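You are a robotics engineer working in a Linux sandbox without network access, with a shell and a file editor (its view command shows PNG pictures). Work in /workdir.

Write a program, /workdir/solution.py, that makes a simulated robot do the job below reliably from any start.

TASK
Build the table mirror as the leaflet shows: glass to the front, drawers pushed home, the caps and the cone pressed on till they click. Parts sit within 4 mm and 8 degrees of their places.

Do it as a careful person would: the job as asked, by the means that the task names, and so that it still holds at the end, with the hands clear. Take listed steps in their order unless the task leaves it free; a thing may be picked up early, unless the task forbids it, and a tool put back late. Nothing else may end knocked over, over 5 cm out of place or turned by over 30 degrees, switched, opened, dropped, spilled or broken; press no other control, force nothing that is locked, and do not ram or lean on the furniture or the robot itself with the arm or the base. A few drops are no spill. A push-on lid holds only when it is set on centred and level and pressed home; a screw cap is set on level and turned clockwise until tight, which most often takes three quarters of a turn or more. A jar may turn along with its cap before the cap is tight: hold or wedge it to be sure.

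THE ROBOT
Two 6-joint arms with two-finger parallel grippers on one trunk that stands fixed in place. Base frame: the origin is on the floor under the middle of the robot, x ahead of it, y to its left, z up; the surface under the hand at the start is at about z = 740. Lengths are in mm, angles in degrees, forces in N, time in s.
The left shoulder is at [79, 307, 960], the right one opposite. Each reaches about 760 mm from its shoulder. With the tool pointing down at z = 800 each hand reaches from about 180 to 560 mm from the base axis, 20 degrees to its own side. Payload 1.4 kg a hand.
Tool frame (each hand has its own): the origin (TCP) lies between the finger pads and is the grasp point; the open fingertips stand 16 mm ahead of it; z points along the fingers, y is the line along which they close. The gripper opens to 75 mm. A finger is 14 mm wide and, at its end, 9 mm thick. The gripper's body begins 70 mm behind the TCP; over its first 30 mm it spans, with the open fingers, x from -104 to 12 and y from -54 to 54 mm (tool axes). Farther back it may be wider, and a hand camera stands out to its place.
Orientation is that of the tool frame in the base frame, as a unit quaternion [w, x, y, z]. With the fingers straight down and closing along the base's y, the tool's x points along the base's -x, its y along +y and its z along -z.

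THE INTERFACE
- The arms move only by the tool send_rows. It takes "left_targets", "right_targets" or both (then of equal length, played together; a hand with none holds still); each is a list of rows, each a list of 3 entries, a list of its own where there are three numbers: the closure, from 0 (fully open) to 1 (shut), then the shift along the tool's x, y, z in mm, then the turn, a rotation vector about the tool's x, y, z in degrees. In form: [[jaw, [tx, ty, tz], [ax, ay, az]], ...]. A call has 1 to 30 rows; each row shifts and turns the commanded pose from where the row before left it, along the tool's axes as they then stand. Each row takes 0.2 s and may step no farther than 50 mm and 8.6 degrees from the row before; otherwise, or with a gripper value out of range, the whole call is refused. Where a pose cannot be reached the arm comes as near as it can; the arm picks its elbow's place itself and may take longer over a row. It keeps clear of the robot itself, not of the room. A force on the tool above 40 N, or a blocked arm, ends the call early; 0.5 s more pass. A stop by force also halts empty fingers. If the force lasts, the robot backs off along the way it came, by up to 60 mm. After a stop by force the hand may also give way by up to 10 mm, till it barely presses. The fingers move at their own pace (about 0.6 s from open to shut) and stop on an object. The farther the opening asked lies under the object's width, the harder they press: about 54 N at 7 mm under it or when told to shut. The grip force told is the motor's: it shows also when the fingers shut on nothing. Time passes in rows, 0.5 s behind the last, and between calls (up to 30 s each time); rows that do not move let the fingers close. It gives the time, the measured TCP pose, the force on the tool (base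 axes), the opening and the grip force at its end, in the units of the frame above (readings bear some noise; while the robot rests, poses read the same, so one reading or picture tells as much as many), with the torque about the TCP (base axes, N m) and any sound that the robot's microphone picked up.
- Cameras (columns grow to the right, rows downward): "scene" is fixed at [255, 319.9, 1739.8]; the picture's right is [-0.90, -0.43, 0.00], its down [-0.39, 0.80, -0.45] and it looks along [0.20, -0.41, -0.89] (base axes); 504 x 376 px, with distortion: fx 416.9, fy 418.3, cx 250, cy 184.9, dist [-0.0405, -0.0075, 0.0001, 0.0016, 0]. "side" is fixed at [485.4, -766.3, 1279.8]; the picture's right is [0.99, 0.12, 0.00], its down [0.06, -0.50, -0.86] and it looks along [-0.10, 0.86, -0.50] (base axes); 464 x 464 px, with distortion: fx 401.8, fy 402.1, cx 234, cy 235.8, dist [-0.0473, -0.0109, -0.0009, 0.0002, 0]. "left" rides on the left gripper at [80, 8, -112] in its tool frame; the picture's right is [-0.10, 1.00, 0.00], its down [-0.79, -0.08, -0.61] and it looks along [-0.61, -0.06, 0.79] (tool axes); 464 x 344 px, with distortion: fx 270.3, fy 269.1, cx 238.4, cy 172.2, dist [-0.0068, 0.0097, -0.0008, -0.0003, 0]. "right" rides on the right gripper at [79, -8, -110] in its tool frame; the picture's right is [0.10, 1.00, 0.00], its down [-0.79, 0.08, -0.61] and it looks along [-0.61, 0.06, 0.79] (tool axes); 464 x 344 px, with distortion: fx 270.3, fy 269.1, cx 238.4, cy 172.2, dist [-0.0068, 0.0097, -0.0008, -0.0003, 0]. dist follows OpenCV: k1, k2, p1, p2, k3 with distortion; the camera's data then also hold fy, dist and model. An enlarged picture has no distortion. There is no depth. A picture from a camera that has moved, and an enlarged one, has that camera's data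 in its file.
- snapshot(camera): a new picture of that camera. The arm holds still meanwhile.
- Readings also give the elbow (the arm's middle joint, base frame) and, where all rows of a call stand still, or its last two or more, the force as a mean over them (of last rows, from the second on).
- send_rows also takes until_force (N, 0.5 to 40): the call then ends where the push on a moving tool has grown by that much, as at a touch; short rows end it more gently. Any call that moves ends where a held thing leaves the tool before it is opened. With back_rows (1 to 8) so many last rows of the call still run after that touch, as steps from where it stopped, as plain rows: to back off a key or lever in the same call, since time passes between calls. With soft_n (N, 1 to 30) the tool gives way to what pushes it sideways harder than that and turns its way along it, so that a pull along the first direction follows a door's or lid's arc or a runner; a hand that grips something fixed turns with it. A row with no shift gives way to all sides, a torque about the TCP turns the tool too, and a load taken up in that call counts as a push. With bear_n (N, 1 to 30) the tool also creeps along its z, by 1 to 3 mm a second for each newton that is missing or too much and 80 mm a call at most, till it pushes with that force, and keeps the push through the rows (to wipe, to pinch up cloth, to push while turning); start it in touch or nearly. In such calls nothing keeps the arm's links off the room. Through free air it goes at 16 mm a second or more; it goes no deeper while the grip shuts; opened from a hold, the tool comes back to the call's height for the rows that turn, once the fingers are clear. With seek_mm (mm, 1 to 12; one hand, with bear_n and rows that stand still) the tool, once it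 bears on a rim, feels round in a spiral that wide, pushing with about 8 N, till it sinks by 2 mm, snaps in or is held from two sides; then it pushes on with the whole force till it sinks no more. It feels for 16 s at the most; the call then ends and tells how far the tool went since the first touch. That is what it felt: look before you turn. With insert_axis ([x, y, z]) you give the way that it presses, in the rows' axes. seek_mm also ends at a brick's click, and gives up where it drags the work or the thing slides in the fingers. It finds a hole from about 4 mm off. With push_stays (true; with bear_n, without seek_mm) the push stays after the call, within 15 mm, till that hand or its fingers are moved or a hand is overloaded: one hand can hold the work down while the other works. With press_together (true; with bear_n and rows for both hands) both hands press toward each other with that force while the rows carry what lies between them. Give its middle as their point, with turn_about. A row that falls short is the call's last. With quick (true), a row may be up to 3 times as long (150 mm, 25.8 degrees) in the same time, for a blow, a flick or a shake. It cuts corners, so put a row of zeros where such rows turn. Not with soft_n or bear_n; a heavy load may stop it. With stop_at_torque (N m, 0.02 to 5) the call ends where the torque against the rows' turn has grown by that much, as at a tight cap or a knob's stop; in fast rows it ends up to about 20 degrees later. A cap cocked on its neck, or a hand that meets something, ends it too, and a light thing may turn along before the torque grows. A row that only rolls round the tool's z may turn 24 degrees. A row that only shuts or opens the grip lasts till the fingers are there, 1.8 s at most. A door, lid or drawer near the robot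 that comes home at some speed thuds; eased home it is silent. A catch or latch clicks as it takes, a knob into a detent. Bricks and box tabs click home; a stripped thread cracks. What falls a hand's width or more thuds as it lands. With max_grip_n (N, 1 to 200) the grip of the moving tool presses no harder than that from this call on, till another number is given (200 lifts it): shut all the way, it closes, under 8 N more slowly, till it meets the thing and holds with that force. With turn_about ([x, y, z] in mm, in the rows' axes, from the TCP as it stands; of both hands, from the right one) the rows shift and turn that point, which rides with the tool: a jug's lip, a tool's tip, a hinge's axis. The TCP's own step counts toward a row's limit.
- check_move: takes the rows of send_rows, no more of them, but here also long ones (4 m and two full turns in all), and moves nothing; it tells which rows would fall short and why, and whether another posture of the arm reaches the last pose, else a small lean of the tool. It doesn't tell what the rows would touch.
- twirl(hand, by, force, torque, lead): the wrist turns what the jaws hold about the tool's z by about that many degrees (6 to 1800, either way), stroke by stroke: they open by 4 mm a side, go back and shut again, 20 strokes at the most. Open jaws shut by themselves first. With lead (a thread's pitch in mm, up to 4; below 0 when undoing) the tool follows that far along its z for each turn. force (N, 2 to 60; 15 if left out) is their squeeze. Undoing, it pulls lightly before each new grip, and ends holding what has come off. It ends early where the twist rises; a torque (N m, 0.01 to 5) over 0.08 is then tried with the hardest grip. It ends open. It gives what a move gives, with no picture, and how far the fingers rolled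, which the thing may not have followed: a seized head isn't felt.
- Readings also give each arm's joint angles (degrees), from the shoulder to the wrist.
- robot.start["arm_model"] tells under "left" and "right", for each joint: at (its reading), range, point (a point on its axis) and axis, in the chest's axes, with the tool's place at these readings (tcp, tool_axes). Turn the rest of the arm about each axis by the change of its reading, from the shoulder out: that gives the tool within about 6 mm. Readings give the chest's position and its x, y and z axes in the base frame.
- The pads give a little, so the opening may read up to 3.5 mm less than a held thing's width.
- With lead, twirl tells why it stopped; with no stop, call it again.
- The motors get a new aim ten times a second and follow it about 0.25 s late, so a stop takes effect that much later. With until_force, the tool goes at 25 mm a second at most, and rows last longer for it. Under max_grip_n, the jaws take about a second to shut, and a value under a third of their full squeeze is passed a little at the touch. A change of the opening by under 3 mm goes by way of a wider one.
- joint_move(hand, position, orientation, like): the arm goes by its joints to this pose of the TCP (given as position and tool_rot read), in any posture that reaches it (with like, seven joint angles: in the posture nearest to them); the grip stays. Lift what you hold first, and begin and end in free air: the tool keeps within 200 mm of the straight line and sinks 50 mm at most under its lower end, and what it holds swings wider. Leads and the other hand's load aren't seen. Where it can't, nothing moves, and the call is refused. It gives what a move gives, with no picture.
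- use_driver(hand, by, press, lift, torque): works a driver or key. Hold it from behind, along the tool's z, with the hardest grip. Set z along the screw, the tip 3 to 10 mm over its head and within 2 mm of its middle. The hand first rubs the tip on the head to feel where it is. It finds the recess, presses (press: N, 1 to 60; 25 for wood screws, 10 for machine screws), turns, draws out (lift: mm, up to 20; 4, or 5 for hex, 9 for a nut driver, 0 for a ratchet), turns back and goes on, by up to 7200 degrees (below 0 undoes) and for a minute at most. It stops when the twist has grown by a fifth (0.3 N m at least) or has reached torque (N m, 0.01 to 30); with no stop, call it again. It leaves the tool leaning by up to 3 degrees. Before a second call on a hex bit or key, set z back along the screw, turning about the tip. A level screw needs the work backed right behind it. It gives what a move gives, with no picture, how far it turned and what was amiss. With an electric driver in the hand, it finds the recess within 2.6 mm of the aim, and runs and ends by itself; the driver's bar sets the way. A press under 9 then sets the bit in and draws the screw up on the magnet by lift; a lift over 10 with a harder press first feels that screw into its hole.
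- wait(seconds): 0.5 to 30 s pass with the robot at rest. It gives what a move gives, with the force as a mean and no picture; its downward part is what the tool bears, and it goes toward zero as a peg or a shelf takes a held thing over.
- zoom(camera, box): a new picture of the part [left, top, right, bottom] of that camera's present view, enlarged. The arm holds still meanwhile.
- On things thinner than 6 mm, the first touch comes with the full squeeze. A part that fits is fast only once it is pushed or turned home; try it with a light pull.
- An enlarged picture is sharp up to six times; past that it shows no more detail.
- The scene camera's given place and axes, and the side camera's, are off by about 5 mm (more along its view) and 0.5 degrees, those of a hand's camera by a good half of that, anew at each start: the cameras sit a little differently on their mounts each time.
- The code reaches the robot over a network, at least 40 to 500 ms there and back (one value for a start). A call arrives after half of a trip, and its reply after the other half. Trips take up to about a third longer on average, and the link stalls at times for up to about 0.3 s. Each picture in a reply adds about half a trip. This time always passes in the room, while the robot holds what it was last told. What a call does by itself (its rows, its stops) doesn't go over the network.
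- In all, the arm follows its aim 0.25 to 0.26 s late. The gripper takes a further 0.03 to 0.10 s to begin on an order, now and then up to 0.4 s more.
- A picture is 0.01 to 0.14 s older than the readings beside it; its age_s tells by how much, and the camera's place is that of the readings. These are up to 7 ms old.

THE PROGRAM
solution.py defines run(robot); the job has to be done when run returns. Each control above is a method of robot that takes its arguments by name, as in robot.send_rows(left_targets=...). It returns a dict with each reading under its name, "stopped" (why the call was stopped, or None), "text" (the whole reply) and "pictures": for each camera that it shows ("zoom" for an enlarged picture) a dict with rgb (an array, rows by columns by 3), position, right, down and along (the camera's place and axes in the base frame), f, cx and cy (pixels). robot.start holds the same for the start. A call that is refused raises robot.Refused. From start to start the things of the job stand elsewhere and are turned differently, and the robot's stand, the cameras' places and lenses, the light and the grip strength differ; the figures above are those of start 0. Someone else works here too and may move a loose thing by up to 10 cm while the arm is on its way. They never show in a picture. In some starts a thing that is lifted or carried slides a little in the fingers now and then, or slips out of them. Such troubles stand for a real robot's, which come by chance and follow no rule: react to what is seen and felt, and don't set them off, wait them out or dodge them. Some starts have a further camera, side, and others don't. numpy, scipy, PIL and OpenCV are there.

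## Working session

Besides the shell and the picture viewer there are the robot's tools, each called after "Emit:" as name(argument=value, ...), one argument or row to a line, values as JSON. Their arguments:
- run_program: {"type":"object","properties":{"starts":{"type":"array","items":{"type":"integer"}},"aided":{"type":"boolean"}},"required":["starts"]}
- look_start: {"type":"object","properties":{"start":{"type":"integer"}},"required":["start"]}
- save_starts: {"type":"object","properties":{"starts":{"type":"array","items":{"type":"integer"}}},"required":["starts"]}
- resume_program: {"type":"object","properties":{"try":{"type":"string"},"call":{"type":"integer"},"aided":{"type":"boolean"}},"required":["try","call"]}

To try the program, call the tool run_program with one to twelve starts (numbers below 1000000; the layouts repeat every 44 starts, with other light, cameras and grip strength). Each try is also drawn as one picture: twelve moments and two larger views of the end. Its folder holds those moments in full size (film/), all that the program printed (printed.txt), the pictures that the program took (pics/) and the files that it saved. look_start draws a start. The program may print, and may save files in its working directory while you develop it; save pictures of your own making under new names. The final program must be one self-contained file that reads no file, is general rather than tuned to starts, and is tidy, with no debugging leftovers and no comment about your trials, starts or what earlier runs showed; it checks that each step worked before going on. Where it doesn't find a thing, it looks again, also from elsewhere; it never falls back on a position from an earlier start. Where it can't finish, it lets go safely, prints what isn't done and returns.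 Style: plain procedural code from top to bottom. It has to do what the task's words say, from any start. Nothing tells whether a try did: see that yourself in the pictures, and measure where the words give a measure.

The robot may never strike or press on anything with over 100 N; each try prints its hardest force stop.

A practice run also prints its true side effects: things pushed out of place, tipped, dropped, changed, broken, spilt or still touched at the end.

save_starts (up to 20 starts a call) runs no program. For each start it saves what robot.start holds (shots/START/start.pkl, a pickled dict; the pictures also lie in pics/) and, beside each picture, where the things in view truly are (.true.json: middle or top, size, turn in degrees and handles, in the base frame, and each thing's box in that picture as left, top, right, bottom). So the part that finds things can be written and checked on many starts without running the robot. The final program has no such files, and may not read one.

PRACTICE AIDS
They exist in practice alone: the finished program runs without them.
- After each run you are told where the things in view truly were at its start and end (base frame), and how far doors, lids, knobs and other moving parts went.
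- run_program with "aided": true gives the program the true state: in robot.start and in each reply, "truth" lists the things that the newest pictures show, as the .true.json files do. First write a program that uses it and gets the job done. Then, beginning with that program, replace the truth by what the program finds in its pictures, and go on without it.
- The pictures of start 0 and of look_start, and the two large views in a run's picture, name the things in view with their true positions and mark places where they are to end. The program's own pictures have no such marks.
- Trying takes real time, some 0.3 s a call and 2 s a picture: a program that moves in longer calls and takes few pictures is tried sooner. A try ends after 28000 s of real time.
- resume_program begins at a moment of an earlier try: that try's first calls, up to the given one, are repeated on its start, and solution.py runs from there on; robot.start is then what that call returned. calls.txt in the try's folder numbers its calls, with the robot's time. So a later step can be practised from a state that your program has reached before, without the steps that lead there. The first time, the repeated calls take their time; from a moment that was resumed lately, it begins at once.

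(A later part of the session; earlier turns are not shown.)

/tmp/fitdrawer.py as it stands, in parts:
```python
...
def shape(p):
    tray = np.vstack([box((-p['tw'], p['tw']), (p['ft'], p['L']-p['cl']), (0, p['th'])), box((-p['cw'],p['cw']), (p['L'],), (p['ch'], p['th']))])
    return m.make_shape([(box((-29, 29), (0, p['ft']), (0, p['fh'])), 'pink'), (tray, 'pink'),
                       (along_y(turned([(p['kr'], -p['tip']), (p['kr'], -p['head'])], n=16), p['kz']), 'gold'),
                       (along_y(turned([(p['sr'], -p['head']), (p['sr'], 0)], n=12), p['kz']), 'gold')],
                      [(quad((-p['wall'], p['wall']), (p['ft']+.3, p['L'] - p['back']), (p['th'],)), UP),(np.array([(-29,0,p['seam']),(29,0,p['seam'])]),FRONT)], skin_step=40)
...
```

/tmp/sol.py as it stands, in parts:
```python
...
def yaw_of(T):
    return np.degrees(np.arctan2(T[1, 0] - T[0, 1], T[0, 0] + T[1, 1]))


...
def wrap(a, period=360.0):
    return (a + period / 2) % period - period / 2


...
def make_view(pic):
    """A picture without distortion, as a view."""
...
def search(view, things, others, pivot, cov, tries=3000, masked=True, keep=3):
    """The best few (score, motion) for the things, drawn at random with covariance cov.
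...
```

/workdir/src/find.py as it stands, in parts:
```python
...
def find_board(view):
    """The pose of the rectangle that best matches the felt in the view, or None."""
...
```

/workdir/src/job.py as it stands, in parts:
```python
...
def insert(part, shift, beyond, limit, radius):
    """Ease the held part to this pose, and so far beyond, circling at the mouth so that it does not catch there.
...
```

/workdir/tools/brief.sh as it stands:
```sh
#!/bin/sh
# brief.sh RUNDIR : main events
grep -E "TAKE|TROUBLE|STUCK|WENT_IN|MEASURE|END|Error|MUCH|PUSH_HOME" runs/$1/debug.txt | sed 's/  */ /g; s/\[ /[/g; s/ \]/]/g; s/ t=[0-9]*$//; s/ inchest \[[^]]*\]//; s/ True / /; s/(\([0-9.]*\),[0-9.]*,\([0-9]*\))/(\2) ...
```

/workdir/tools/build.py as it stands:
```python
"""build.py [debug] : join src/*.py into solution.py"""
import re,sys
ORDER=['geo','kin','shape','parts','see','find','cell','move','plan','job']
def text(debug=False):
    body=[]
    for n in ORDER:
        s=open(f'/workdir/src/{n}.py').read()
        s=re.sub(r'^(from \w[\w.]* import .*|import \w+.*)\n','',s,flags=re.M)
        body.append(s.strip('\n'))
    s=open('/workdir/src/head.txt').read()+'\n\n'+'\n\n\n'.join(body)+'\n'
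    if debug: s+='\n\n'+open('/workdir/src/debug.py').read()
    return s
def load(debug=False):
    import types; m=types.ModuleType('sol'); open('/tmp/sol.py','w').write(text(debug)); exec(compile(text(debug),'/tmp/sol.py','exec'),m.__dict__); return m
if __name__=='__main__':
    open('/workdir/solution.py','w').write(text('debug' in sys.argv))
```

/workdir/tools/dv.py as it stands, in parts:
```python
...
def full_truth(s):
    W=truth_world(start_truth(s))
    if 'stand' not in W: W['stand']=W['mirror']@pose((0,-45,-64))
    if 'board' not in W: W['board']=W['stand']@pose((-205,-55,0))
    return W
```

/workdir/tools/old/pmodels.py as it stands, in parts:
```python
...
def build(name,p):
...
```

```bash
cd /workdir; python3 - <<'EOF'
import numpy as np
rows=[l.split('|') for l in open('/tmp/c1.txt')]
for k,cam in enumerate(('scene','side','left','right')):
    v=np.array([list(map(float,r[k+1].split())) for r in rows if len(r[k+1].split())==3])
    print(cam,len(v),'mean',v.mean(0).round(2),'sd',v.std(0).round(3),'min',v.min(0),'max',v.max(0))
EOF
cat > /tmp/c2.py <<'EOF'
import sys; sys.path.insert(0,'/workdir/tools')
from dv import *
import build; m=build.load()
import os
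for s in map(int,sys.argv[1:]):
    S=pickle.load(open(f'/workdir/shots/{s}/start.pkl','rb')); W=full_truth(s); out=f'{s:3d}'
    for cam in ('scene','side'):
        v=m.make_view(S['pictures'][cam]); 
        sc=[]; loc=m.locate
        def locate(*a,**k):
            r=loc(*a,**k); sc.append(r['score']); return r
        m.locate=locate
        B=m.find_board(v); m.locate=loc
        out+=f' | {cam} '+('NONE' if B is None else f"{np.linalg.norm((B-W['board'])[:3,3]):3.0f}mm {abs(wrap(yaw_of(B)-yaw_of(W['board']))):.1f}")+f' {max(sc):.2f}'
    print(out,flush=True)
EOF
export OMP_NUM_THREADS=1; (python3 /tmp/c2.py $(seq 0 19) $(seq 44 63) > /tmp/a1.txt & python3 /tmp/c2.py $(seq 88 107) $(seq 132 151) > /tmp/a2.txt; wait); cat /tmp/a1.txt /tmp/a2.txt | paste - - 
```

```text
scene 80 mean [-0.01 -0.    4.75] sd [0.031 0.039 0.13 ] min [-0.11 -0.13  4.5 ] max [0.09 0.1  5.1 ]
side 80 mean [-0.01 -0.    4.76] sd [0.039 0.05  0.131] min [-0.2 -0.1  4.1] max [0.07 0.24 5.  ]
left 80 mean [-0.02  0.    4.74] sd [0.037 0.038 0.148] min [-0.14 -0.07  4.4 ] max [0.07 0.1  5.2 ]
right 80 mean [-0.01 -0.    4.76] sd [0.037 0.037 0.135] min [-0.13 -0.09  4.4 ] max [0.08 0.07 5.  ]
  0 | scene   4mm 0.2 0.57 | side NONE 0.52	  1 | scene NONE 0.46 | side NONE 0.42
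  2 | scene  10mm 0.4 0.53 | side NONE 0.00	  3 | scene   5mm 0.3 0.42 | side  20mm 2.2 0.26
  4 | scene NONE 0.37 | side NONE 0.43	  5 | scene NONE 0.39 | side NONE 0.29
  6 | scene   7mm 0.2 0.52 | side NONE 0.21	  7 | scene  10mm 0.4 0.39 | side NONE 0.35
  8 | scene   3mm 0.3 0.50 | side NONE 0.38	  9 | scene   9mm 0.7 0.46 | side NONE 0.28
 10 | scene   8mm 0.1 0.47 | side   5mm 0.1 0.43	 11 | scene  10mm 0.2 0.51 | side  14mm 0.1 0.47
 12 | scene   4mm 0.2 0.56 | side NONE 0.00	 13 | scene  12mm 0.2 0.41 | side NONE 0.00
 14 | scene   4mm 0.3 0.49 | side NONE 0.00	 15 | scene   2mm 0.1 0.42 | side NONE 0.33
 16 | scene NONE 0.39 | side NONE 0.15	 17 | scene   7mm 0.1 0.49 | side   9mm 0.0 0.44
 18 | scene   8mm 0.1 0.52 | side NONE 0.00	 19 | scene  20mm 0.5 0.47 | side NONE 0.00
 44 | scene   3mm 0.7 0.41 | side NONE 0.00	 45 | scene NONE 0.40 | side NONE 0.00
 46 | scene   8mm 0.1 0.56 | side NONE 0.00	 47 | scene   4mm 0.7 0.39 | side   7mm 0.2 0.48
 48 | scene  13mm 0.6 0.48 | side NONE 0.18	 49 | scene  14mm 0.1 0.46 | side NONE 0.35
 50 | scene NONE 0.43 | side NONE 0.00	 51 | scene   4mm 0.4 0.50 | side   6mm 0.8 0.49
 52 | scene NONE 0.41 | side NONE 0.00	 53 | scene   9mm 0.5 0.52 | side NONE 0.26
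 54 | scene NONE 0.31 | side   9mm 0.2 0.43	 55 | scene   6mm 0.0 0.43 | side  11mm 0.1 0.41
 56 | scene   4mm 0.1 0.52 | side NONE 0.00	 57 | scene  10mm 0.7 0.47 | side NONE 0.00
 58 | scene  23mm 0.7 0.54 | side NONE 0.41	 59 | scene NONE 0.00 | side NONE 0.42
 60 | scene NONE 0.21 | side NONE 0.43	 61 | scene NONE 0.00 | side NONE 0.00
 62 | scene NONE 0.36 | side   9mm 0.3 0.45	 63 | scene   4mm 0.0 0.43 | side NONE 0.25
 88 | scene   7mm 0.2 0.58 | side NONE 0.00	 89 | scene NONE 0.44 | side NONE 0.37
 90 | scene NONE 0.48 | side NONE 0.40	 91 | scene   8mm 0.3 0.38 | side   7mm 0.2 0.44
 92 | scene NONE 0.32 | side NONE 0.44	 93 | scene NONE 0.38 | side NONE 0.00
 94 | scene   7mm 0.3 0.48 | side NONE 0.00	 95 | scene  10mm 0.1 0.53 | side   5mm 0.1 0.40
 96 | scene  15mm 0.2 0.52 | side NONE 0.41	 97 | scene NONE 0.47 | side NONE 0.37
 98 | scene   5mm 0.1 0.34 | side NONE 0.39	 99 | scene  11mm 0.8 0.53 | side NONE 0.00
100 | scene  11mm 0.3 0.52 | side NONE 0.44	101 | scene NONE 0.36 | side NONE 0.00
102 | scene   6mm 0.3 0.55 | side NONE 0.16	103 | scene   2mm 0.4 0.31 | side   2mm 1.3 0.34
104 | scene NONE 0.24 | side NONE 0.00	105 | scene NONE 0.00 | side NONE 0.33
106 | scene   8mm 0.7 0.52 | side NONE 0.00	107 | scene NONE 0.00 | side NONE 0.45
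132 | scene   1mm 0.5 0.53 | side NONE 0.36	133 | scene   3mm 0.1 0.44 | side NONE 0.27
134 | scene  11mm 0.3 0.56 | side NONE 0.00	135 | scene   9mm 1.0 0.40 | side   5mm 0.4 0.32
136 | scene   3mm 0.4 0.52 | side NONE 0.00	137 | scene  15mm 0.4 0.39 | side NONE 0.28
138 | scene NONE 0.36 | side NONE 0.47	139 | scene NONE 0.32 | side   5mm 0.4 0.47
140 | scene  17mm 0.4 0.56 | side NONE 0.00	141 | scene NONE 0.00 | side NONE 0.00
142 | scene NONE 0.38 | side  15mm 0.2 0.41	143 | scene   6mm 0.3 0.49 | side NONE 0.33
144 | scene NONE 0.00 | side   3mm 0.1 0.49	145 | scene NONE 0.25 | side NONE 0.00
146 | scene   7mm 0.0 0.52 | side NONE 0.48	147 | scene  13mm 0.1 0.39 | side  16mm 0.5 0.35
148 | scene NONE 0.00 | side NONE 0.00	149 | scene  13mm 0.0 0.50 | side   6mm 0.4 0.43
150 | scene   4mm 0.5 0.50 | side NONE 0.39	151 | scene NONE 0.31 | side NONE 0.40
```

```bash
cd /workdir; ls runs/027_start60/pics | head -24 | tr '\n' ' '; python3 - <<'EOF'
import cv2,numpy as np,glob
f=sorted(glob.glob('/workdir/runs/027_start60/pics/*scene.png'))
a=cv2.imread(f[1]); b=cv2.imread('/workdir/runs/027_start60/dbg/0057.jpg')
H=max(x.shape[0] for x in (a,b))
cv2.imwrite('/workdir/v/a.png',np.hstack([np.pad(x,((0,H-len(x)),(0,0),(0,0))) for x in (a,b)]))
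EOF
```

```text
000_left.json 000_left.png 000_right.json 000_right.png 000_scene.json 000_scene.png 000_side.json 000_side.png 002_left.json 002_left.png 003_right.json 003_right.png 009_scene.json 009_scene.png 010_zoom.json 010_zoom.png 011_zoom.json 011_zoom.png 012_zoom.json 012_zoom.png 013_zoom.json 013_zoom.png 016_left.json 016_left.png 
```

View /workdir/v/a.png

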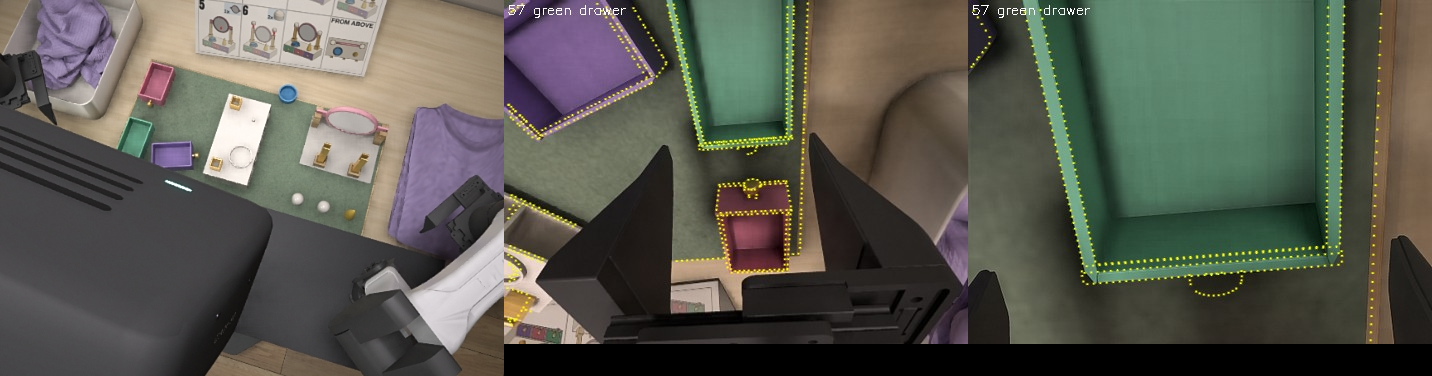

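```bash
cd /workdir; python3 - <<'EOF'
import re,glob,numpy as np,collections
D=collections.defaultdict(list)
for f in glob.glob('runs/02[567]*/debug.txt'):
    for l in open(f):
        m=re.search(r'LOOK . (\w+ drawer|chest|dish|cone|cap|post|mirror)( \d)? found .*? m \d+/\d+ ([\d.]+)\(([\d.]+),([\d.]+),(\d+)\)',l)
        if m: D[m[1]].append((float(m[3]),float(m[5]),f.split('/')[1],l.split()[0]))
for k,v in D.items():
    v.sort(key=lambda x:x[1]); print(k,len(v),'score pct',np.percentile([x[0] for x in v],[1,10,50]).round(2),'lowest colour',[(x[1],x[2][:3]+x[2][9:],x[3]) for x in v[:7]])
D=collections.defaultdict(list)
for f in glob.glob('runs/027*/debug.txt'):
    for l in open(f):
        m=re.search(r'SEEK (\w+ drawer|chest|dish|cone|cap|post|mirror|stand)( \d)? 1 ([\d.]+)\(',l)
        if m and int(l[1:l.index(']')])<20: D[m[1]].append(float(m[3]))
print(dict(D))
EOF
for s in 19 54 58 55 62; do echo == $s; sh tools/brief.sh 027_start$s 'MEASURE.*drawer\|TAKE\|chest moved\|PUSH_HOME\|WENT_IN' | head -32; done
```

```text
chest 2600 score pct [0.43 0.5  0.6 ] lowest colour [(0.01, '02746', '[479]'), (0.19, '02762', '[133]'), (0.2, '02758', '[290]'), (0.22, '02616', '[71]'), (0.24, '02510', '[488]'), (0.26, '02755', '[466]'), (0.28, '02613', '[531]')]
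green drawer 38 score pct [0.4  0.53 0.63] lowest colour [(0.54, '02760', '[77]'), (0.62, '02760', '[57]'), (0.63, '02760', '[73]'), (0.71, '0263', '[144]'), (0.72, '02746', '[114]'), (0.74, '0263', '[141]'), (0.75, '02511', '[175]')]
purple drawer 31 score pct [0.57 0.6  0.68] lowest colour [(0.69, '02613', '[178]'), (0.77, '0257', '[124]'), (0.8, '02615', '[102]'), (0.8, '02755', '[188]'), (0.82, '0259', '[206]'), (0.82, '02613', '[181]'), (0.82, '02617', '[136]')]
pink drawer 34 score pct [0.45 0.56 0.62] lowest colour [(0.53, '02613', '[225]'), (0.6, '02614', '[125]'), (0.64, '02758', '[157]'), (0.69, '02719', '[58]'), (0.7, '02755', '[85]'), (0.71, '02615', '[57]'), (0.73, '0252', '[55]')]
cone 26 score pct [0.72 0.77 0.8 ] lowest colour [(0.76, '0257', '[223]'), (0.77, '0254', '[172]'), (0.78, '02512', '[194]'), (0.78, '02755', '[232]'), (0.79, '02614', '[247]'), (0.81, '02719', '[264]'), (0.81, '0256', '[244]')]
dish 52 score pct [0.4  0.47 0.74] lowest colour [(0.26, '02746', '[255]'), (0.38, '02758', '[261]'), (0.38, '0252', '[227]'), (0.45, '02758', '[278]'), (0.46, '02758', '[258]'), (0.55, '02762', '[243]'), (0.56, '02762', '[256]')]
post 37 score pct [0.6  0.63 0.75] lowest colour [(0.77, '02512', '[258]'), (0.84, '02762', '[287]'), (0.85, '0263', '[312]'), (0.85, '02613', '[406]'), (0.85, '02510', '[394]'), (0.86, '02758', '[310]'), (0.86, '0259', '[315]')]
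mirror 25 score pct [0.59 0.63 0.72] lowest colour [(0.79, '02512', '[325]'), (0.8, '02618', '[391]'), (0.82, '02512', '[401]'), (0.82, '02512', '[429]'), (0.83, '0257', '[349]'), (0.84, '02758', '[376]'), (0.85, '0254', '[294]')]
cap 36 score pct [0.45 0.56 0.79] lowest colour [(0.63, '02510', '[478]'), (0.72, '02755', '[407]'), (0.74, '02512', '[443]'), (0.74, '02755', '[442]'), (0.74, '02762', '[406]'), (0.75, '02758', '[469]'), (0.77, '02510', '[462]')]
{'chest': [0.58, 0.74, 0.73, 0.66, 0.83, 0.71, 0.76], 'green drawer': [0.38, 0.66, 0.68, 0.61, 0.57, 0.67, 0.71], 'pink drawer': [0.66, 0.6, 0.68, 0.83, 0.79, 0.77, 0.65], 'purple drawer': [0.51, 0.7, 0.78, 0.66, 0.76, 0.7, 0.69], 'stand': [0.53, 0.57, 0.57, 0.55, 0.54, 0.59, 0.55], 'mirror': [0.75, 0.74, 0.73, 0.8, 0.74, 0.7, 0.72], 'post': [0.65, 0.66, 0.7, 0.6, 0.57, 0.57, 0.6, 0.57, 0.7, 0.66, 0.62, 0.62, 0.6, 0.62], 'dish': [0.65, 0.75, 0.59, 0.31, 0.42, 0.81, 0.81, 0.63], 'cone': [0.7, 0.71, 0.77, 0.76, 0.81, 0.78, 0.71], 'cap': [0.66, 0.56, 0.58, 0.58, 0.6, 0.54, 0.68, 0.68, 0.78, 0.72, 0.58, 0.58, 0.79, 0.79]}
== 19
[58] pink moved MUCH [-2.3 -1.5 0.3 0.5 -1.2 0.4] r[-0.3 1.6 -170.6] err [-0.5 -0.5 0.7] ttilt 0
[65] held pink slid MUCH [-3.4 -0.2 0.6 -0. -1.4 -0.] r[-0.5 -0.7 90.3] err [1.1 0.4 2.4] ttilt 1
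[108] MEASURE pink 0.75(517) off [-0.8 -44.4 0.7] r[0.8 0. 0.2] err [-0.1 0.1 0.8] ttilt 0
[120] MEASURE pink 0.74(54) off [0.4 0.9 0.] r[-0. 0. 0.3] err [-0.7 -0.6 0.1] ttilt 0
[139] green moved MUCH [3.6 -1.1 0.5 0.1 -0.1 0.] r[0.2 0. 29.8] err [0. 1.2 0.3] ttilt 0
[151] held green slid MUCH [-0.2 -0.2 0.3 0. 3.6 -0.1] r[-3.8 0.3 0.1] err [0. 0.7 -0.1] ttilt 3
[180] MEASURE green 0.71(500) off [-0.1 -43. 0.9] r[0.8 0. -0.] err [0. 0.4 1.] ttilt 0
[194] MEASURE green 0.68(61) off [0.2 0.2 -0.] r[0. -0. 0.1] err [-0.9 -0. 0.1] ttilt 0
[247] MEASURE purple 0.72(511) off [-0.7 -46.2 1.3] r[0.7 0. -0.3] err [0.1 -1. 1.4] ttilt 0
[259] MEASURE purple 0.74(55) off [0.2 0.3 0.] r[-0. -0. 0.1] err [-0.8 -0.4 0.1] ttilt 0
[270] TROUBLE the cone has left the fingers
[332] MEASURE cone 0.73(194) off [-0.1 -0.7 1.1] r[0.7 -0.3 90.] err [0.1 -0.3 1.] ttilt 0
[374] MEASURE dish 0.69(382) off [-0.3 -0.1 0.] r[-0. -0.2 90.] err [-0.4 0.1 0.3] ttilt 0
[414] MEASURE post 2 0.77(286) off [0.1 -0.1 -1.2] r[-0.2 0.4 0.1] err [-0. 0.4 -0.4] ttilt 0
[455] MEASURE post 1 0.77(287) off [0. -0.4 -1.5] r[0.6 -0.3 -179.8] err [0.2 -0.3 -0.7] ttilt 0
[459] mirror moved MUCH [0.1 2.4 0.7 0.4 0.2 -0.4] r[-0. 0.3 -0.2] err [-3.2 -1.7 0.7] ttilt 0
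[486] STUCK mirror []
[497] STUCK mirror []
[513] STUCK mirror []
[524] STUCK mirror []
[540] STUCK mirror []
[551] STUCK mirror []
[562] STUCK mirror []
[583] STUCK mirror []
[587] held mirror slid MUCH [3.6 -0.1 4.1 -0.2 1.2 -0.3] r[0.3 -1.5 0.1] err [-1.7 -3.5 1.7] ttilt 2
[599] mirror moved MUCH [2.9 0.5 0.5 -0. -0.1 -1.3] r[0.2 -0. -1.5] err [6.3 -1.7 -6.5] ttilt 5
[599] TROUBLE the mirror does not go into its seat
[612] mirror moved MUCH [0.9 2.5 0.6 -0. -0. -0.4] r[0.2 -0. -1.4] err [2.6 -1.4 -5.9] ttilt 5
[641] held mirror slid MUCH [4.9 -0.6 -2.2 0.9 -3.9 -0.4] r[0.7 4.8 0.1] err [2.1 0.7 1.2] ttilt 5
[656] MEASURE mirror 0.78(469) off [2.4 0.8 -0.9] r[-1.8 -0.2 -0.] err [0.3 1.3 -0.2] ttilt 0
[687] MEASURE cap 1 0.65(160) off [0.5 0.1 1.] r[1.4 0.5 165.] err [0.6 -0.3 0.3] ttilt 0
[718] MEASURE cap 2 0.65(159) off [0.3 0.2 1.] r[-0.3 -0.6 15.] err [1.4 1.1 0.3] ttilt 0
== 54
[118] MEASURE purple 0.72(513) off [-0.4 -45.5 0.4] r[0.5 0.1 0.1] err [0.4 -0.3 0.5] ttilt 0
[131] MEASURE purple 0.64(62) off [-0.3 1.2 -0.] r[0. -0. -0.2] err [0.7 -0.3 0.1] ttilt 0
[135] green moved MUCH [-1.4 0.8 3. -1. 4.2 -0.3] r[-0.7 -4.4 155.3] err [-1.2 -1.1 2.] ttilt 0
[151] green moved MUCH [-0.3 -2.8 0.5 -0.5 -0.1 -0.1] r[0.5 -0.3 -90.1] err [2. -1.6 0.5] ttilt 0
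[155] green moved MUCH [0.5 2.6 0.2 -0.2 0.1 0.1] r[0.6 -0.5 -90.] err [-0.6 -1.1 0.7] ttilt 0
[193] MEASURE green 0.78(502) off [0.5 -44.5 1.] r[0.6 0.2 0.] err [0.6 0.9 1.1] ttilt 0
[207] MEASURE green 0.61(62) off [0.4 -0.2 -0.] r[0. 0. 0.3] err [-0.6 0.3 0.1] ttilt 0
[240] MEASURE pink 0.72(514) off [0.9 -45.6 1.1] r[0.5 0.2 0.4] err [-0.3 -0.1 1.2] ttilt 0
[252] MEASURE pink 0.59(63) off [0.7 0.5 -0.] r[-0. 0. 0.6] err [0.7 1. 0.1] ttilt 0
[281] MEASURE cone 0.71(186) off [0.2 -0.3 0.1] r[1. -0.1 90.] err [0.3 -0. -0.] ttilt 0
[312] MEASURE dish 0.74(277) off [0.9 0.1 -0.5] r[-0.2 0.4 90.] err [-0.1 1.1 -0.2] ttilt 0
[316] post 2 moved MUCH [-0.5 0.7 0. 0.2 0.7 2.4] r[0.2 -0.2 2.] err [1.3 1.7 -3.4] ttilt 0
[354] MEASURE post 2 0.80(266) off [0.3 -0.2 -0.3] r[0.1 0.3 -0.] err [0. -0.2 0.5] ttilt 0
[358] post 1 moved MUCH [-1.5 2.8 0.4 0.6 2.5 -1.5] r[-0. -1.3 -1.8] err [1.2 1.1 -2.] ttilt 0
[385] MEASURE post 1 0.67(288) off [0.1 0.1 -0.9] r[-0.7 0.6 179.7] err [0.2 0.5 -0.1] ttilt 0
[389] TROUBLE the mirror lies too far out for this grip
[437] MEASURE mirror 0.69(448) off [-2.8 0.5 -0.5] r[-0.9 0.2 0.1] err [0.2 0.9 0.2] ttilt 0
[440] MEASURE mirror 0.62(457) off [-4. -0.4 0.4] r[0.5 -0.1 -0.1] err [-1. 0.1 1.1] ttilt 0
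[443] MEASURE mirror 0.64(493) off [-2.8 -0.4 0.8] r[0.5 0.5 -0.] err [0.1 0.1 1.5] ttilt 0
[443] TROUBLE not well seated: mirror
[454] mirror moved MUCH [-2. -2.2 1.4 -0.1 0.5 -0.8] r[-1.4 0.1 -0.6] err [2.4 -1.1 1.6] ttilt 0
[466] MEASURE mirror 0.68(437) off [-0.9 -0.6 0.8] r[0.5 0.4 -0.2] err [0. 0.9 1.5] ttilt 0
[491] STUCK cap 2 []
[508] MEASURE cap 2 0.69(152) off [1.2 -0. 2.1] r[-0. -0. 165.] err [1.3 1.5 1.4] ttilt 0
[523] held cap 1 slid MUCH [-3.6 -0.3 -0.9 0. -0.1 -0.] r[0.5 -0.2 15.] err [-0.1 0.7 0.3] ttilt 3
[534] STUCK cap 1 []
[551] MEASURE cap 1 0.78(155) off [-1.9 -0.3 2.3] r[0. 0.6 15.] err [-1.9 0.4 1.6] ttilt 0
[555] MEASURE mirror 0.75(292) off [-1.4 -0.1 -0.1] r[-1. 0.3 -0.] err [0.5 1.4 0.6] ttilt 0
[555] MEASURE post 1 0.82(30) off [-0.1 0. -0.] r[-0.4 0.1 180.] err [-0. 1.6 0.8] ttilt 0
[555] MEASURE post 2 0.73(56) off [-0.2 -0. -0.] r[0. 0. 0.1] err [-0.3 0.4 0.8] ttilt 0
[555] MEASURE green 0.52(40) off [0.2 0.4 -0.] r[0. 0. 0.2] err [-0.8 0.8 0.1] ttilt 0
[555] MEASURE pink 0.64(40) off [0.5 0.9 -0.] r[0. -0. 0.4] err [0.5 1.4 0.1] ttilt 0
== 58
[84] MEASURE purple 0.71(508) off [-0.1 -44.8 0.9] r[0.6 -0.1 0.1] err [-0.3 -0.5 1.] ttilt 0
[98] MEASURE purple 0.75(62) off [0.7 0.7 0.] r[-0. -0. 0.6] err [0.8 0.4 0.1] ttilt 0
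[139] MEASURE green 0.66(512) off [0.6 -46.6 1.1] r[0.7 0.1 0.] err [-0.4 0.9 1.2] ttilt 0
[151] MEASURE green 0.78(52) off [-0.4 0.8 0.] r[-0. 0. -0.3] err [0.6 1.3 0.1] ttilt 0
[157] pink moved MUCH [-3.4 -1.4 0.6 0.2 -0.4 -0.6] r[0.5 0.2 -169.2] err [0.9 -0.3 0.7] ttilt 0
[164] held pink slid MUCH [-0.2 0. -0.1 -0.1 -2.9 -0.] r[-2.1 -2. 60.8] err [-1.8 3.1 2.3] ttilt 1
[183] pink moved MUCH [-2.3 -2.9 -1.5 -0. 0.2 -0.] r[-1.2 -0.8 60.8] err [1.2 0.8 0.2] ttilt 0
[212] MEASURE pink 0.67(516) off [-0.7 -44.1 1.2] r[0.5 -0. 0.] err [0.2 0.5 1.3] ttilt 0
[224] MEASURE pink 0.75(62) off [-0. 0.3 0.] r[-0. 0. -0.] err [-0. 0.8 0.1] ttilt 0
[254] MEASURE cone 0.61(200) off [-0.1 -0.4 -0.1] r[1.4 -1.4 90.] err [0. 0. -0.2] ttilt 0
[258] dish moved MUCH [0.3 -1.1 1.9 -3.8 -4.6 -0.] r[-15. 14.6 87.2] err [-0.7 4.7 -0.3] ttilt 19
[306] MEASURE dish 0.50(374) off [1. 0.4 0.1] r[0.4 -0. 90.] err [-0.1 1.7 0.3] ttilt 0
[336] MEASURE post 1 0.85(262) off [-0.2 0.1 -0.9] r[0.5 0.2 0.3] err [-0.4 1.4 -0.1] ttilt 0
[372] MEASURE post 2 0.80(301) off [0.4 -0. -0.8] r[-0.5 0.3 179.9] err [0.6 0.2 -0.] ttilt 0
[376] mirror moved MUCH [3.7 3.3 0.4 -0.2 -2.2 -1.9] r[3.6 -0.1 -1.5] err [-2.8 3.7 0.4] ttilt 0
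[402] STUCK mirror []
[413] STUCK mirror []
[424] STUCK mirror []
[435] STUCK mirror []
[464] MEASURE mirror 0.67(467) off [1.6 0.7 -0.9] r[0.8 0.3 0.1] err [0.5 1.2 -0.2] ttilt 0
[495] MEASURE cap 2 0.64(161) off [0.6 0.1 1.7] r[-0.7 -1.4 165.] err [0.6 0.9 1.] ttilt 0
[537] MEASURE cap 1 0.53(130) off [-0.1 0.3 2.1] r[1.1 -1.8 165.] err [-0.2 1.8 1.4] ttilt 0
[541] MEASURE mirror 0.69(346) off [0.5 -0.5 1.4] r[0.4 0.1 -0.2] err [-0.5 0. 2.1] ttilt 0
[541] MEASURE post 1 False 0.63(20) off [-0.2 -0.1 0.] r[-0.1 0.2 0.] err [-0.4 1.2 0.8] ttilt 0
[541] MEASURE post 2 False 0.61(20) off [-0.1 0. -0.] r[0.1 -0. 180.] err [-0. 0.7 0.8] ttilt 0
[541] MEASURE green 0.59(32) off [-0.2 0.7 0.] r[-0. 0. -0.2] err [0.8 -0. 0.1] ttilt 0
[541] MEASURE pink 0.72(34) off [-0.1 -0.3 -0.] r[0. -0. -0.1] err [0.9 0.2 0.1] ttilt 0
[541] MEASURE purple 0.63(36) off [0.4 0.4 0.] r[-0. 0. 0.4] err [0.4 0.1 0.1] ttilt 0
[541] MEASURE dish 0.53(134) off [0.2 0.4 -0.4] r[-0. 0.8 90.] err [-0.8 1.5 -0.1] ttilt 0
[541] MEASURE cone 0.55(44) off [-0.3 -1. -0.9] r[-0.6 0. 90.] err [-0.2 -0.5 -1.] ttilt 0
[541] MEASURE cap 1 False 0.00(0) NONE
[541] MEASURE cap 2 False 0.00(0) NONE
== 55
[35] TROUBLE the chest is not seen where it was
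[123] MEASURE pink 0.67(511) off [-0.5 -42.1 0.5] r[-0.1 0. -0.2] err [-0.6 0.4 0.6] ttilt 0
[135] MEASURE pink 0.81(54) off [-0.3 0.9 0.] r[-0. 0. -0.3] err [-0.6 0.4 0.1] ttilt 0
[139] green moved MUCH [2.5 -0.7 0.2 0.3 -0.2 -0.] r[0.3 -0. 0.] err [-0.3 2.9 0.] ttilt 0
[172] MEASURE green 0.58(510) off [0.1 -46.1 1.2] r[0.3 0.1 -0.2] err [-1. -0.1 1.3] ttilt 0
[184] MEASURE green 0.76(59) off [-0.7 0.3 0.] r[-0. 0. -0.5] err [-0.9 0.2 0.1] ttilt 0
[188] purple moved MUCH [2.3 -0.6 0.2 -0. -0.3 -0.1] r[0.3 0. 0.] err [0.1 2.5 0.2] ttilt 0
[216] MEASURE purple 0.74(508) off [0.6 -44.4 0.8] r[0.2 0.1 -0.] err [-0.5 -0.5 0.9] ttilt 0
[229] MEASURE purple 0.81(53) off [-0.1 1. -0.] r[-0. 0. -0.1] err [-0.4 0.3 0.1] ttilt 0
[258] MEASURE cone 0.63(202) off [-0.3 -0.1 0.8] r[-0.5 -0.1 90.] err [-1. -0.6 0.7] ttilt 0
[271] held dish slid MUCH [-2. 0.1 2.9 -0. 1.2 0.] r[-0.4 1. 75.5] err [-0.5 4.1 -0.8] ttilt 1
[275] held dish slid MUCH [2.6 0.3 -0.2 0.3 -1.2 -0.3] r[0.4 -1. 75.] err [-0.6 3. -0.4] ttilt 1
[292] MEASURE dish 0.52(354) off [-0.2 1.7 0.3] r[-1.9 2.5 75.] err [0. 1.5 0.6] ttilt 0
[324] MEASURE post 1 0.90(258) off [-0.2 -0. -0.6] r[-0.9 -0.1 0.1] err [-0.2 0.3 0.2] ttilt 0
[354] MEASURE post 2 0.84(302) off [0.1 -0. -1.7] r[-1.1 0.4 179.9] err [0.2 -0.4 -0.9] ttilt 0
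[379] STUCK mirror []
[403] MEASURE mirror 0.75(471) off [-0.4 0.7 -0.9] r[-1.1 0. 0.] err [-0.3 0.1 -0.2] ttilt 0
[438] MEASURE cap 2 0.74(159) off [0. 0.2 1.5] r[0.5 -0.6 165.] err [0. -0. 0.8] ttilt 0
[442] cap 1 moved MUCH [3.2 0.6 0.4 0. 0.1 -0.] r[0.3 -0.8 92.1] err [-2.3 2.3 0.3] ttilt 0
[474] MEASURE cap 1 0.57(130) off [-0.7 0.6 0.8] r[1.3 -2.2 150.] err [-0.6 1.1 0.1] ttilt 0
[478] MEASURE mirror 0.71(347) off [-0.4 -0.6 1.6] r[0.6 -0.3 -0.2] err [-0.5 -1.1 2.3] ttilt 0
[478] MEASURE post 1 0.65(24) off [-0.1 -0. -0.] r[0. -0. 0.1] err [-0.2 0.1 0.8] ttilt 0
[478] MEASURE post 2 False 0.64(17) off [0.2 -0.1 0.] r[0.3 -0.1 -180.] err [-0.8 -0.3 -0.2] ttilt 1
[478] MEASURE green 0.71(34) off [-0.3 0.3 0.] r[-0. 0. -0.3] err [-0.5 -0.9 0.1] ttilt 0
[478] MEASURE pink 0.87(32) off [-0.1 0.8 0.] r[-0. -0. -0.1] err [0.6 -0.7 0.1] ttilt 0
[478] MEASURE purple 0.82(36) off [-0. 1.1 0.] r[-0. -0. -0.] err [-0.3 -0.7 0.1] ttilt 0
[478] MEASURE dish 0.60(138) off [-0.6 0.2 -0.1] r[-0.9 0.8 75.] err [-0.4 -0.2 0.1] ttilt 0
[478] MEASURE cone 0.60(44) off [-0.4 -0.8 -0.8] r[-0.6 0.7 90.] err [-0.1 -1.2 -0.9] ttilt 0
[478] MEASURE cap 1 False 0.00(0) NONE
[478] MEASURE cap 2 False 0.00(0) NONE
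[481] MEASURE cap 1 False 0.00(0) NONE
[481] MEASURE cap 2 0.79(43) off [0.7 -0.1 2.2] r[-0.9 -1.4 165.] err [-1.2 -0.6 1.5] ttilt 1
== 62
[88] MEASURE purple 0.76(504) off [-0.7 -44.8 1.] r[0.4 -0. -0.2] err [-0.4 0.2 1.1] ttilt 0
[100] MEASURE purple 0.66(57) off [0.2 0.2 0.] r[-0. 0. 0.1] err [0.2 -0.3 0.1] ttilt 0
[113] held green slid MUCH [0.4 -0.2 0.7 -0. 5.2 -0.1] r[-5.3 -0.2 0.7] err [0. 1.7 -0.3] ttilt 4
[129] STUCK green []
[133] held green slid MUCH [11.2 -0.2 9.1 0.1 0.1 0.1] r[-0. -0.1 0.1] err [-0.4 0.6 1.2] ttilt 1
[148] MEASURE green 0.71(496) off [-0.1 -37. 0.3] r[0.4 0. -0.4] err [0.3 1.5 0.4] ttilt 0
[159] MEASURE green 0.70(53) off [-0.5 0.5 0.] r[-0. 0. -0.4] err [-0.6 0.3 0.1] ttilt 0
[191] MEASURE pink 0.70(514) off [0.4 -45.6 0.9] r[0.4 -0. 0.1] err [-0.7 0.3 1.] ttilt 0
[203] MEASURE pink 0.69(54) off [-0.7 0.6 0.] r[-0. 0. -0.6] err [-0.6 0.9 0.1] ttilt 0
[236] MEASURE cone 0.70(199) off [-0.1 -0.2 0.9] r[0.4 -0.3 90.] err [-0.4 0.1 0.8] ttilt 0
[240] dish moved MUCH [1. -2.6 1.7 -1.3 10. 0.] r[-0. 0.2 129.4] err [2.2 4. -0.5] ttilt 0
[243] TROUBLE the dish lies too far out for this grip
[282] MEASURE dish 0.51(318) off [0.3 2.8 1.2] r[-1.3 4.1 75.] err [0.3 3. 1.5] ttilt 0
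[314] MEASURE post 1 0.85(299) off [0.5 -0.4 -1.1] r[0.2 -0.2 -179.9] err [0.6 0.3 -0.3] ttilt 0
[318] post 2 moved MUCH [0.8 -1.6 -0.1 -0.2 1.5 3.3] r[0.8 -1.9 39.3] err [2. -0.7 1.] ttilt 0
[344] MEASURE post 2 0.80(299) off [-0.1 -0.4 -1.4] r[0.7 -0.1 -179.7] err [0.5 0.4 -0.6] ttilt 0
[378] STUCK mirror []
[402] MEASURE mirror 0.67(466) off [-0.4 0.7 -0.9] r[0.7 0.1 0.1] err [-0.1 1.6 -0.2] ttilt 0
[437] MEASURE cap 1 0.70(162) off [0.4 -0.2 0.7] r[-1.4 0.6 165.] err [0.1 0.2 0.] ttilt 0
[462] STUCK cap 2 []
[479] MEASURE cap 2 0.70(163) off [-0.9 0.3 0.7] r[-0.7 0.9 150.] err [-0.6 1.5 0.] ttilt 0
[483] MEASURE mirror 0.68(360) off [-0.8 0.1 1.5] r[0.3 -0.1 -0.2] err [0.3 0.2 2.2] ttilt 0
[483] MEASURE post 1 0.52(20) off [-0.3 -0.1 0.] r[-0.2 -0.1 -180.] err [-0.1 1. 0.8] ttilt 0
[483] MEASURE post 2 False 0.50(16) off [0. -0. 0.] r[0.1 -0. -180.] err [-0.1 -0. 0.8] ttilt 0
[483] MEASURE green 0.54(33) off [-0.1 0.4 0.] r[-0. 0. -0.1] err [-0.2 0.5 0.1] ttilt 0
[483] MEASURE pink 0.72(32) off [-0.3 0.7 0.] r[-0. 0. -0.2] err [0.4 0.3 0.1] ttilt 0
[483] MEASURE purple 0.65(34) off [0.1 0.5 0.] r[-0. 0. 0.1] err [0.9 0.3 0.1] ttilt 0
[483] MEASURE dish 0.62(137) off [-0.1 1. 0.4] r[-1.2 0.3 75.] err [-0.1 1.2 0.6] ttilt 0
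[483] MEASURE cone 0.63(44) off [-0.3 -0.7 -0.8] r[-0.3 0.8 90.] err [-0.8 -0.7 -0.9] ttilt 0
[483] MEASURE cap 1 False 0.00(0) NONE
[483] MEASURE cap 2 False 0.00(0) NONE
[487] MEASURE cap 1 0.80(63) off [-0.2 -0.2 1.9] r[-1.3 -1.5 165.] err [0.3 -0.6 1.2] ttilt 0
```

```bash
cd /workdir; sed -n '/BRING mirror/,$p' runs/027_start19/debug.txt | sed 's/  */ /g; s/\[ /[/g; s/ \]/]/g' | grep -E "held|ACROSS|lag|STUCK|WENT|TAKE" | sed 's/slid \(MUCH \)\?\[[^]]*\]//; s/ACROSS.*by/ACROSS/; s/ttilt/t/' | cut -c1-140 | head -64
```

```text
[455] TAKE mirror right pitch 45 w 9.8 cost 0.5 t=1160
[470] held mirror  inchest [8. 16.3 230.5] r[-0.7 -0.4 1.2] err [-2.9 -0.8 1.5] t 1
[474] held mirror  inchest [1.8 28.5 180.1] r[0.2 -0.8 0.1] err [-2. -1.5 1.1] t 1
[475] ACROSS [0.7 -0.2 0.8 -0.2 0.7 -0.9] inchest [2.8 28.5 180.8] r[-0. -0.1 -0.8] err [-1. -1.5 1.8] t 1
[479] held mirror  inchest [1.2 25.8 173.7] r[-0.1 -0.9 0.8] err [-0.5 -1.2 1.7] t 1
[480] ACROSS [-0.4 -0.4 -0.8 0.1 0.5 -0.9] inchest [1. 25.3 172.9] r[-0. -0.4 -0.1] err [-0.8 -1.7 0.9] t 1
[484] held mirror  inchest [-1. 26.2 175.1] r[-0.1 -0.8 1.1] err [-0.8 -0.8 1.1] t 1
[485] ACROSS [-0. 0.1 0.4 -0.2 0.7 -1.2] inchest [-0.7 26.5 175.5] r[-0.3 -0.1 -0.] err [-0.4 -0.5 1.5] t 1
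[486] lag [5.4 -0.2 -5.9]
[486] STUCK mirror []
[490] held mirror  inchest [-2.4 25.3 180.7] r[0.4 0.1 1.1] err [-0.2 -1.7 1.7] t 1
[491] ACROSS [-0.8 -0.1 0.1 -0.1 0.6 -1.] inchest [-2.9 25.3 180.7] r[0.3 0.7 0.1] err [-0.7 -1.7 1.7] t 1
[495] held mirror  inchest [-0.4 26.7 175.] r[0.4 -0.7 1.2] err [-1.2 -1.3 2.] t 1
[496] ACROSS [-0.2 -0. 0.3 -0.2 0.6 -1.2] inchest [-0.3 26.7 175.3] r[0.2 -0.1 -0.] err [0. -1.3 2.3] t 1
[497] lag [1.3 -4. -8.]
[497] STUCK mirror []
[501] held mirror  inchest [2.1 26.3 179.5] r[-0.1 -0.7 1.] err [-0.8 -1.7 1.5] t 1
[502] ACROSS [-0.4 -0.1 0.1 -0.1 0.4 -0.8] inchest [1.9 26.2 179.6] r[-0.2 -0.3 0.2] err [-0.9 -1.8 1.6] t 1
[506] held mirror  inchest [2. 28.1 172.6] r[0.5 -0.9 1.2] err [0.3 -0.9 1.6] t 1
[507] ACROSS [-0.4 0. -0.6 0.4 1. -1.] inchest [2.1 28. 172.] r[0.9 0.1 0.2] err [0.4 -1.1 1.] t 1
[511] held mirror  inchest [2.6 26.1 175.7] r[-0.5 -1. 0.8] err [-0.2 -0.9 1.7] t 1
[512] ACROSS [-0.3 -0.1 0.6 -0.4 0.6 -1.1] inchest [2.6 26.2 176.3] r[-0.8 -0.4 -0.3] err [-0.2 -0.8 2.3] t 1
[513] lag [3.8 -2. -5.8]
[513] STUCK mirror []
[517] held mirror  inchest [2. 25.2 179.5] r[0.1 -0.3 0.7] err [0.1 -1.8 2.5] t 1
[518] ACROSS [-1.6 -0.2 -0.3 -0.3 0.7 -1.] inchest [0.8 25.1 179.2] r[-0.2 0.4 -0.3] err [-1.1 -1.9 2.2] t 1
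[522] held mirror  inchest [-1.9 26.3 175.1] r[0.2 -0.8 1.2] err [-0.6 -1.7 2.1] t 1
[523] ACROSS [0.2 0.1 0.2 -0.1 0.6 -1.2] inchest [-1.3 26.5 175.3] r[0.1 -0.2 -0.] err [-0.1 -1.5 2.3] t 1
[524] lag [2.3 -5.2 -7.]
[524] STUCK mirror []
[528] held mirror  inchest [-2.9 25.9 179.5] r[0.4 -0.6 1.4] err [-0.6 -2.1 1.5] t 1
[529] ACROSS [-0.7 0.3 0.5 -0. 0.5 -0.8] inchest [-3.2 26.3 180.1] r[0.3 -0. 0.6] err [-1. -1.7 2.1] t 1
[533] held mirror  inchest [-0.3 23.8 172.6] r[-0.5 -1.1 1.] err [-0.1 -1.2 1.6] t 1
[534] ACROSS [-0.7 0.1 -0.5 0.2 0.6 -1.1] inchest [-0.7 23.8 172.2] r[-0.4 -0.5 -0.1] err [-0.5 -1.2 1.2] t 1
[538] held mirror  inchest [0.2 25.5 174.7] r[0.3 -0.4 0.7] err [-0.6 -1.6 1.7] t 1
[539] ACROSS [-0.2 0. 0.1 0. 0.5 -0.8] inchest [0.3 25.5 174.8] r[0.3 0.1 -0.1] err [-0.5 -1.5 1.8] t 1
[540] lag [0.6 -4.5 -7.1]
[540] STUCK mirror []
[544] held mirror  inchest [1.4 25.4 181.2] r[0.1 -0.4 0.7] err [-1.5 -2.6 1.2] t 1
[545] ACROSS [0.2 0.2 0.5 0.1 0.3 -0.5] inchest [1.8 25.5 181.6] r[0.1 -0.1 0.1] err [-1.1 -2.5 1.6] t 1
[549] held mirror  inchest [1.2 29.1 175.3] r[0. -1. 0.9] err [-0.6 -0.9 2.3] t 1
[550] ACROSS [-1. -0.3 -0.5 -0. 0.8 -1.] inchest [0.7 28.8 174.8] r[-0. -0.2 -0.1] err [-1.2 -1.2 1.8] t 1
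[551] lag [3. -3.5 -7.1]
[551] STUCK mirror []
[555] held mirror  inchest [-1.1 28.2 178.4] r[-0.2 -0.4 0.6] err [-1. -1.8 2.4] t 1
[556] ACROSS [-0.2 -0.2 0.2 -0.3 0.3 -0.8] inchest [-1.1 28.2 178.7] r[-0.5 -0.1 -0.3] err [-1. -1.8 2.7] t 1
[560] held mirror  inchest [2.5 26.2 172.7] r[0.1 -0.9 1.2] err [-0.2 -0.8 1.7] t 1
[561] ACROSS [0.2 0.2 -0.5 0.2 0.4 -1.1] inchest [2.9 26.3 172.3] r[0.3 -0.6 0.2] err [-0.8 -0.7 1.3] t 1
[562] lag [1.5 -1.5 -7.]
[562] STUCK mirror []
[566] held mirror  inchest [4. 25.6 180.9] r[0.3 -0.4 1.1] err [-0.8 -2.5 0.9] t 1
[567] ACROSS [-0.4 0.2 0.7 -0. 0.7 -0.7] inchest [3.9 25.8 181.5] r[0.3 0.2 0.4] err [-0.9 -2.3 1.5] t 1
[571] held mirror  inchest [-1.8 25.4 174.5] r[0.1 -0.6 0.7] err [-0.7 -2.6 1.5] t 1
[572] ACROSS [-0.7 0.5 0.3 0.2 0.9 -0.8] inchest [-2. 25.8 174.8] r[0.3 0.3 -0.1] err [-1. -2.2 1.8] t 1
[576] held mirror  inchest [-4. 28. 175.9] r[-0.2 -0.9 0.6] err [0.1 -2. 1.9] t 1
[577] ACROSS [-0.9 -0.1 -0.5 -0. 0.6 -0.8] inchest [-4.5 27.8 175.3] r[-0.2 -0.3 -0.2] err [-0.4 -2.1 2.3] t 1
[581] held mirror  inchest [-3.8 25.6 173.3] r[-0.2 -0.8 0.3] err [-0.8 -2.4 2.3] t 1
[582] ACROSS [-0.7 0.5 0.4 -0. 0.7 -0.5] inchest [-4.2 26. 173.8] r[-0.3 -0. -0.2] err [-1.2 -2. 2.8] t 1
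[583] lag [3. -3.7 -8.4]
[583] STUCK mirror []
[587] held mirror  inchest [228.3 25.5 128.7] r[0.3 -1.5 0.1] err [-1.7 -3.5 1.7] t 2
[590] held mirror  inchest [224.4 24.5 90.9] r[0.2 -0.4 -0.1] err [-0.6 -2.5 0.9] t 1
[593] held mirror  inchest [227.9 24.4 84.4] r[-0.2 -0.2 -0.] err [-1.1 -2.6 0.4] t 1
[594] lag [5.5 -0.3 -8.6]
```

```bash
cd /workdir; ls runs/027_start19/dbg | awk -F. '$1>=470 && $1<=500' | tr '\n' ' '; cd runs/027_start19/dbg; python3 - <<'EOF'
import cv2,numpy as np,glob
fs=[f for f in sorted(glob.glob('*.jpg')) if 479<=int(f[:4])<=486]
print(fs)
ims=[cv2.imread(f) for f in fs[-2:]]
im=np.hstack([i[:344] for i in ims])
cv2.imwrite('/workdir/v/a.png',cv2.resize(im,None,fx=1.25,fy=1.25,interpolation=cv2.INTER_CUBIC))
EOF
```

```text
0470.jpg 0472.jpg 0474.jpg 0475.jpg 0477.jpg 0479.jpg 0480.jpg 0482.jpg 0484.jpg 0485.jpg 0488.jpg 0490.jpg 0491.jpg 0493.jpg 0495.jpg 0496.jpg 0499.jpg ['0479.jpg', '0480.jpg', '0482.jpg', '0484.jpg', '0485.jpg']
```

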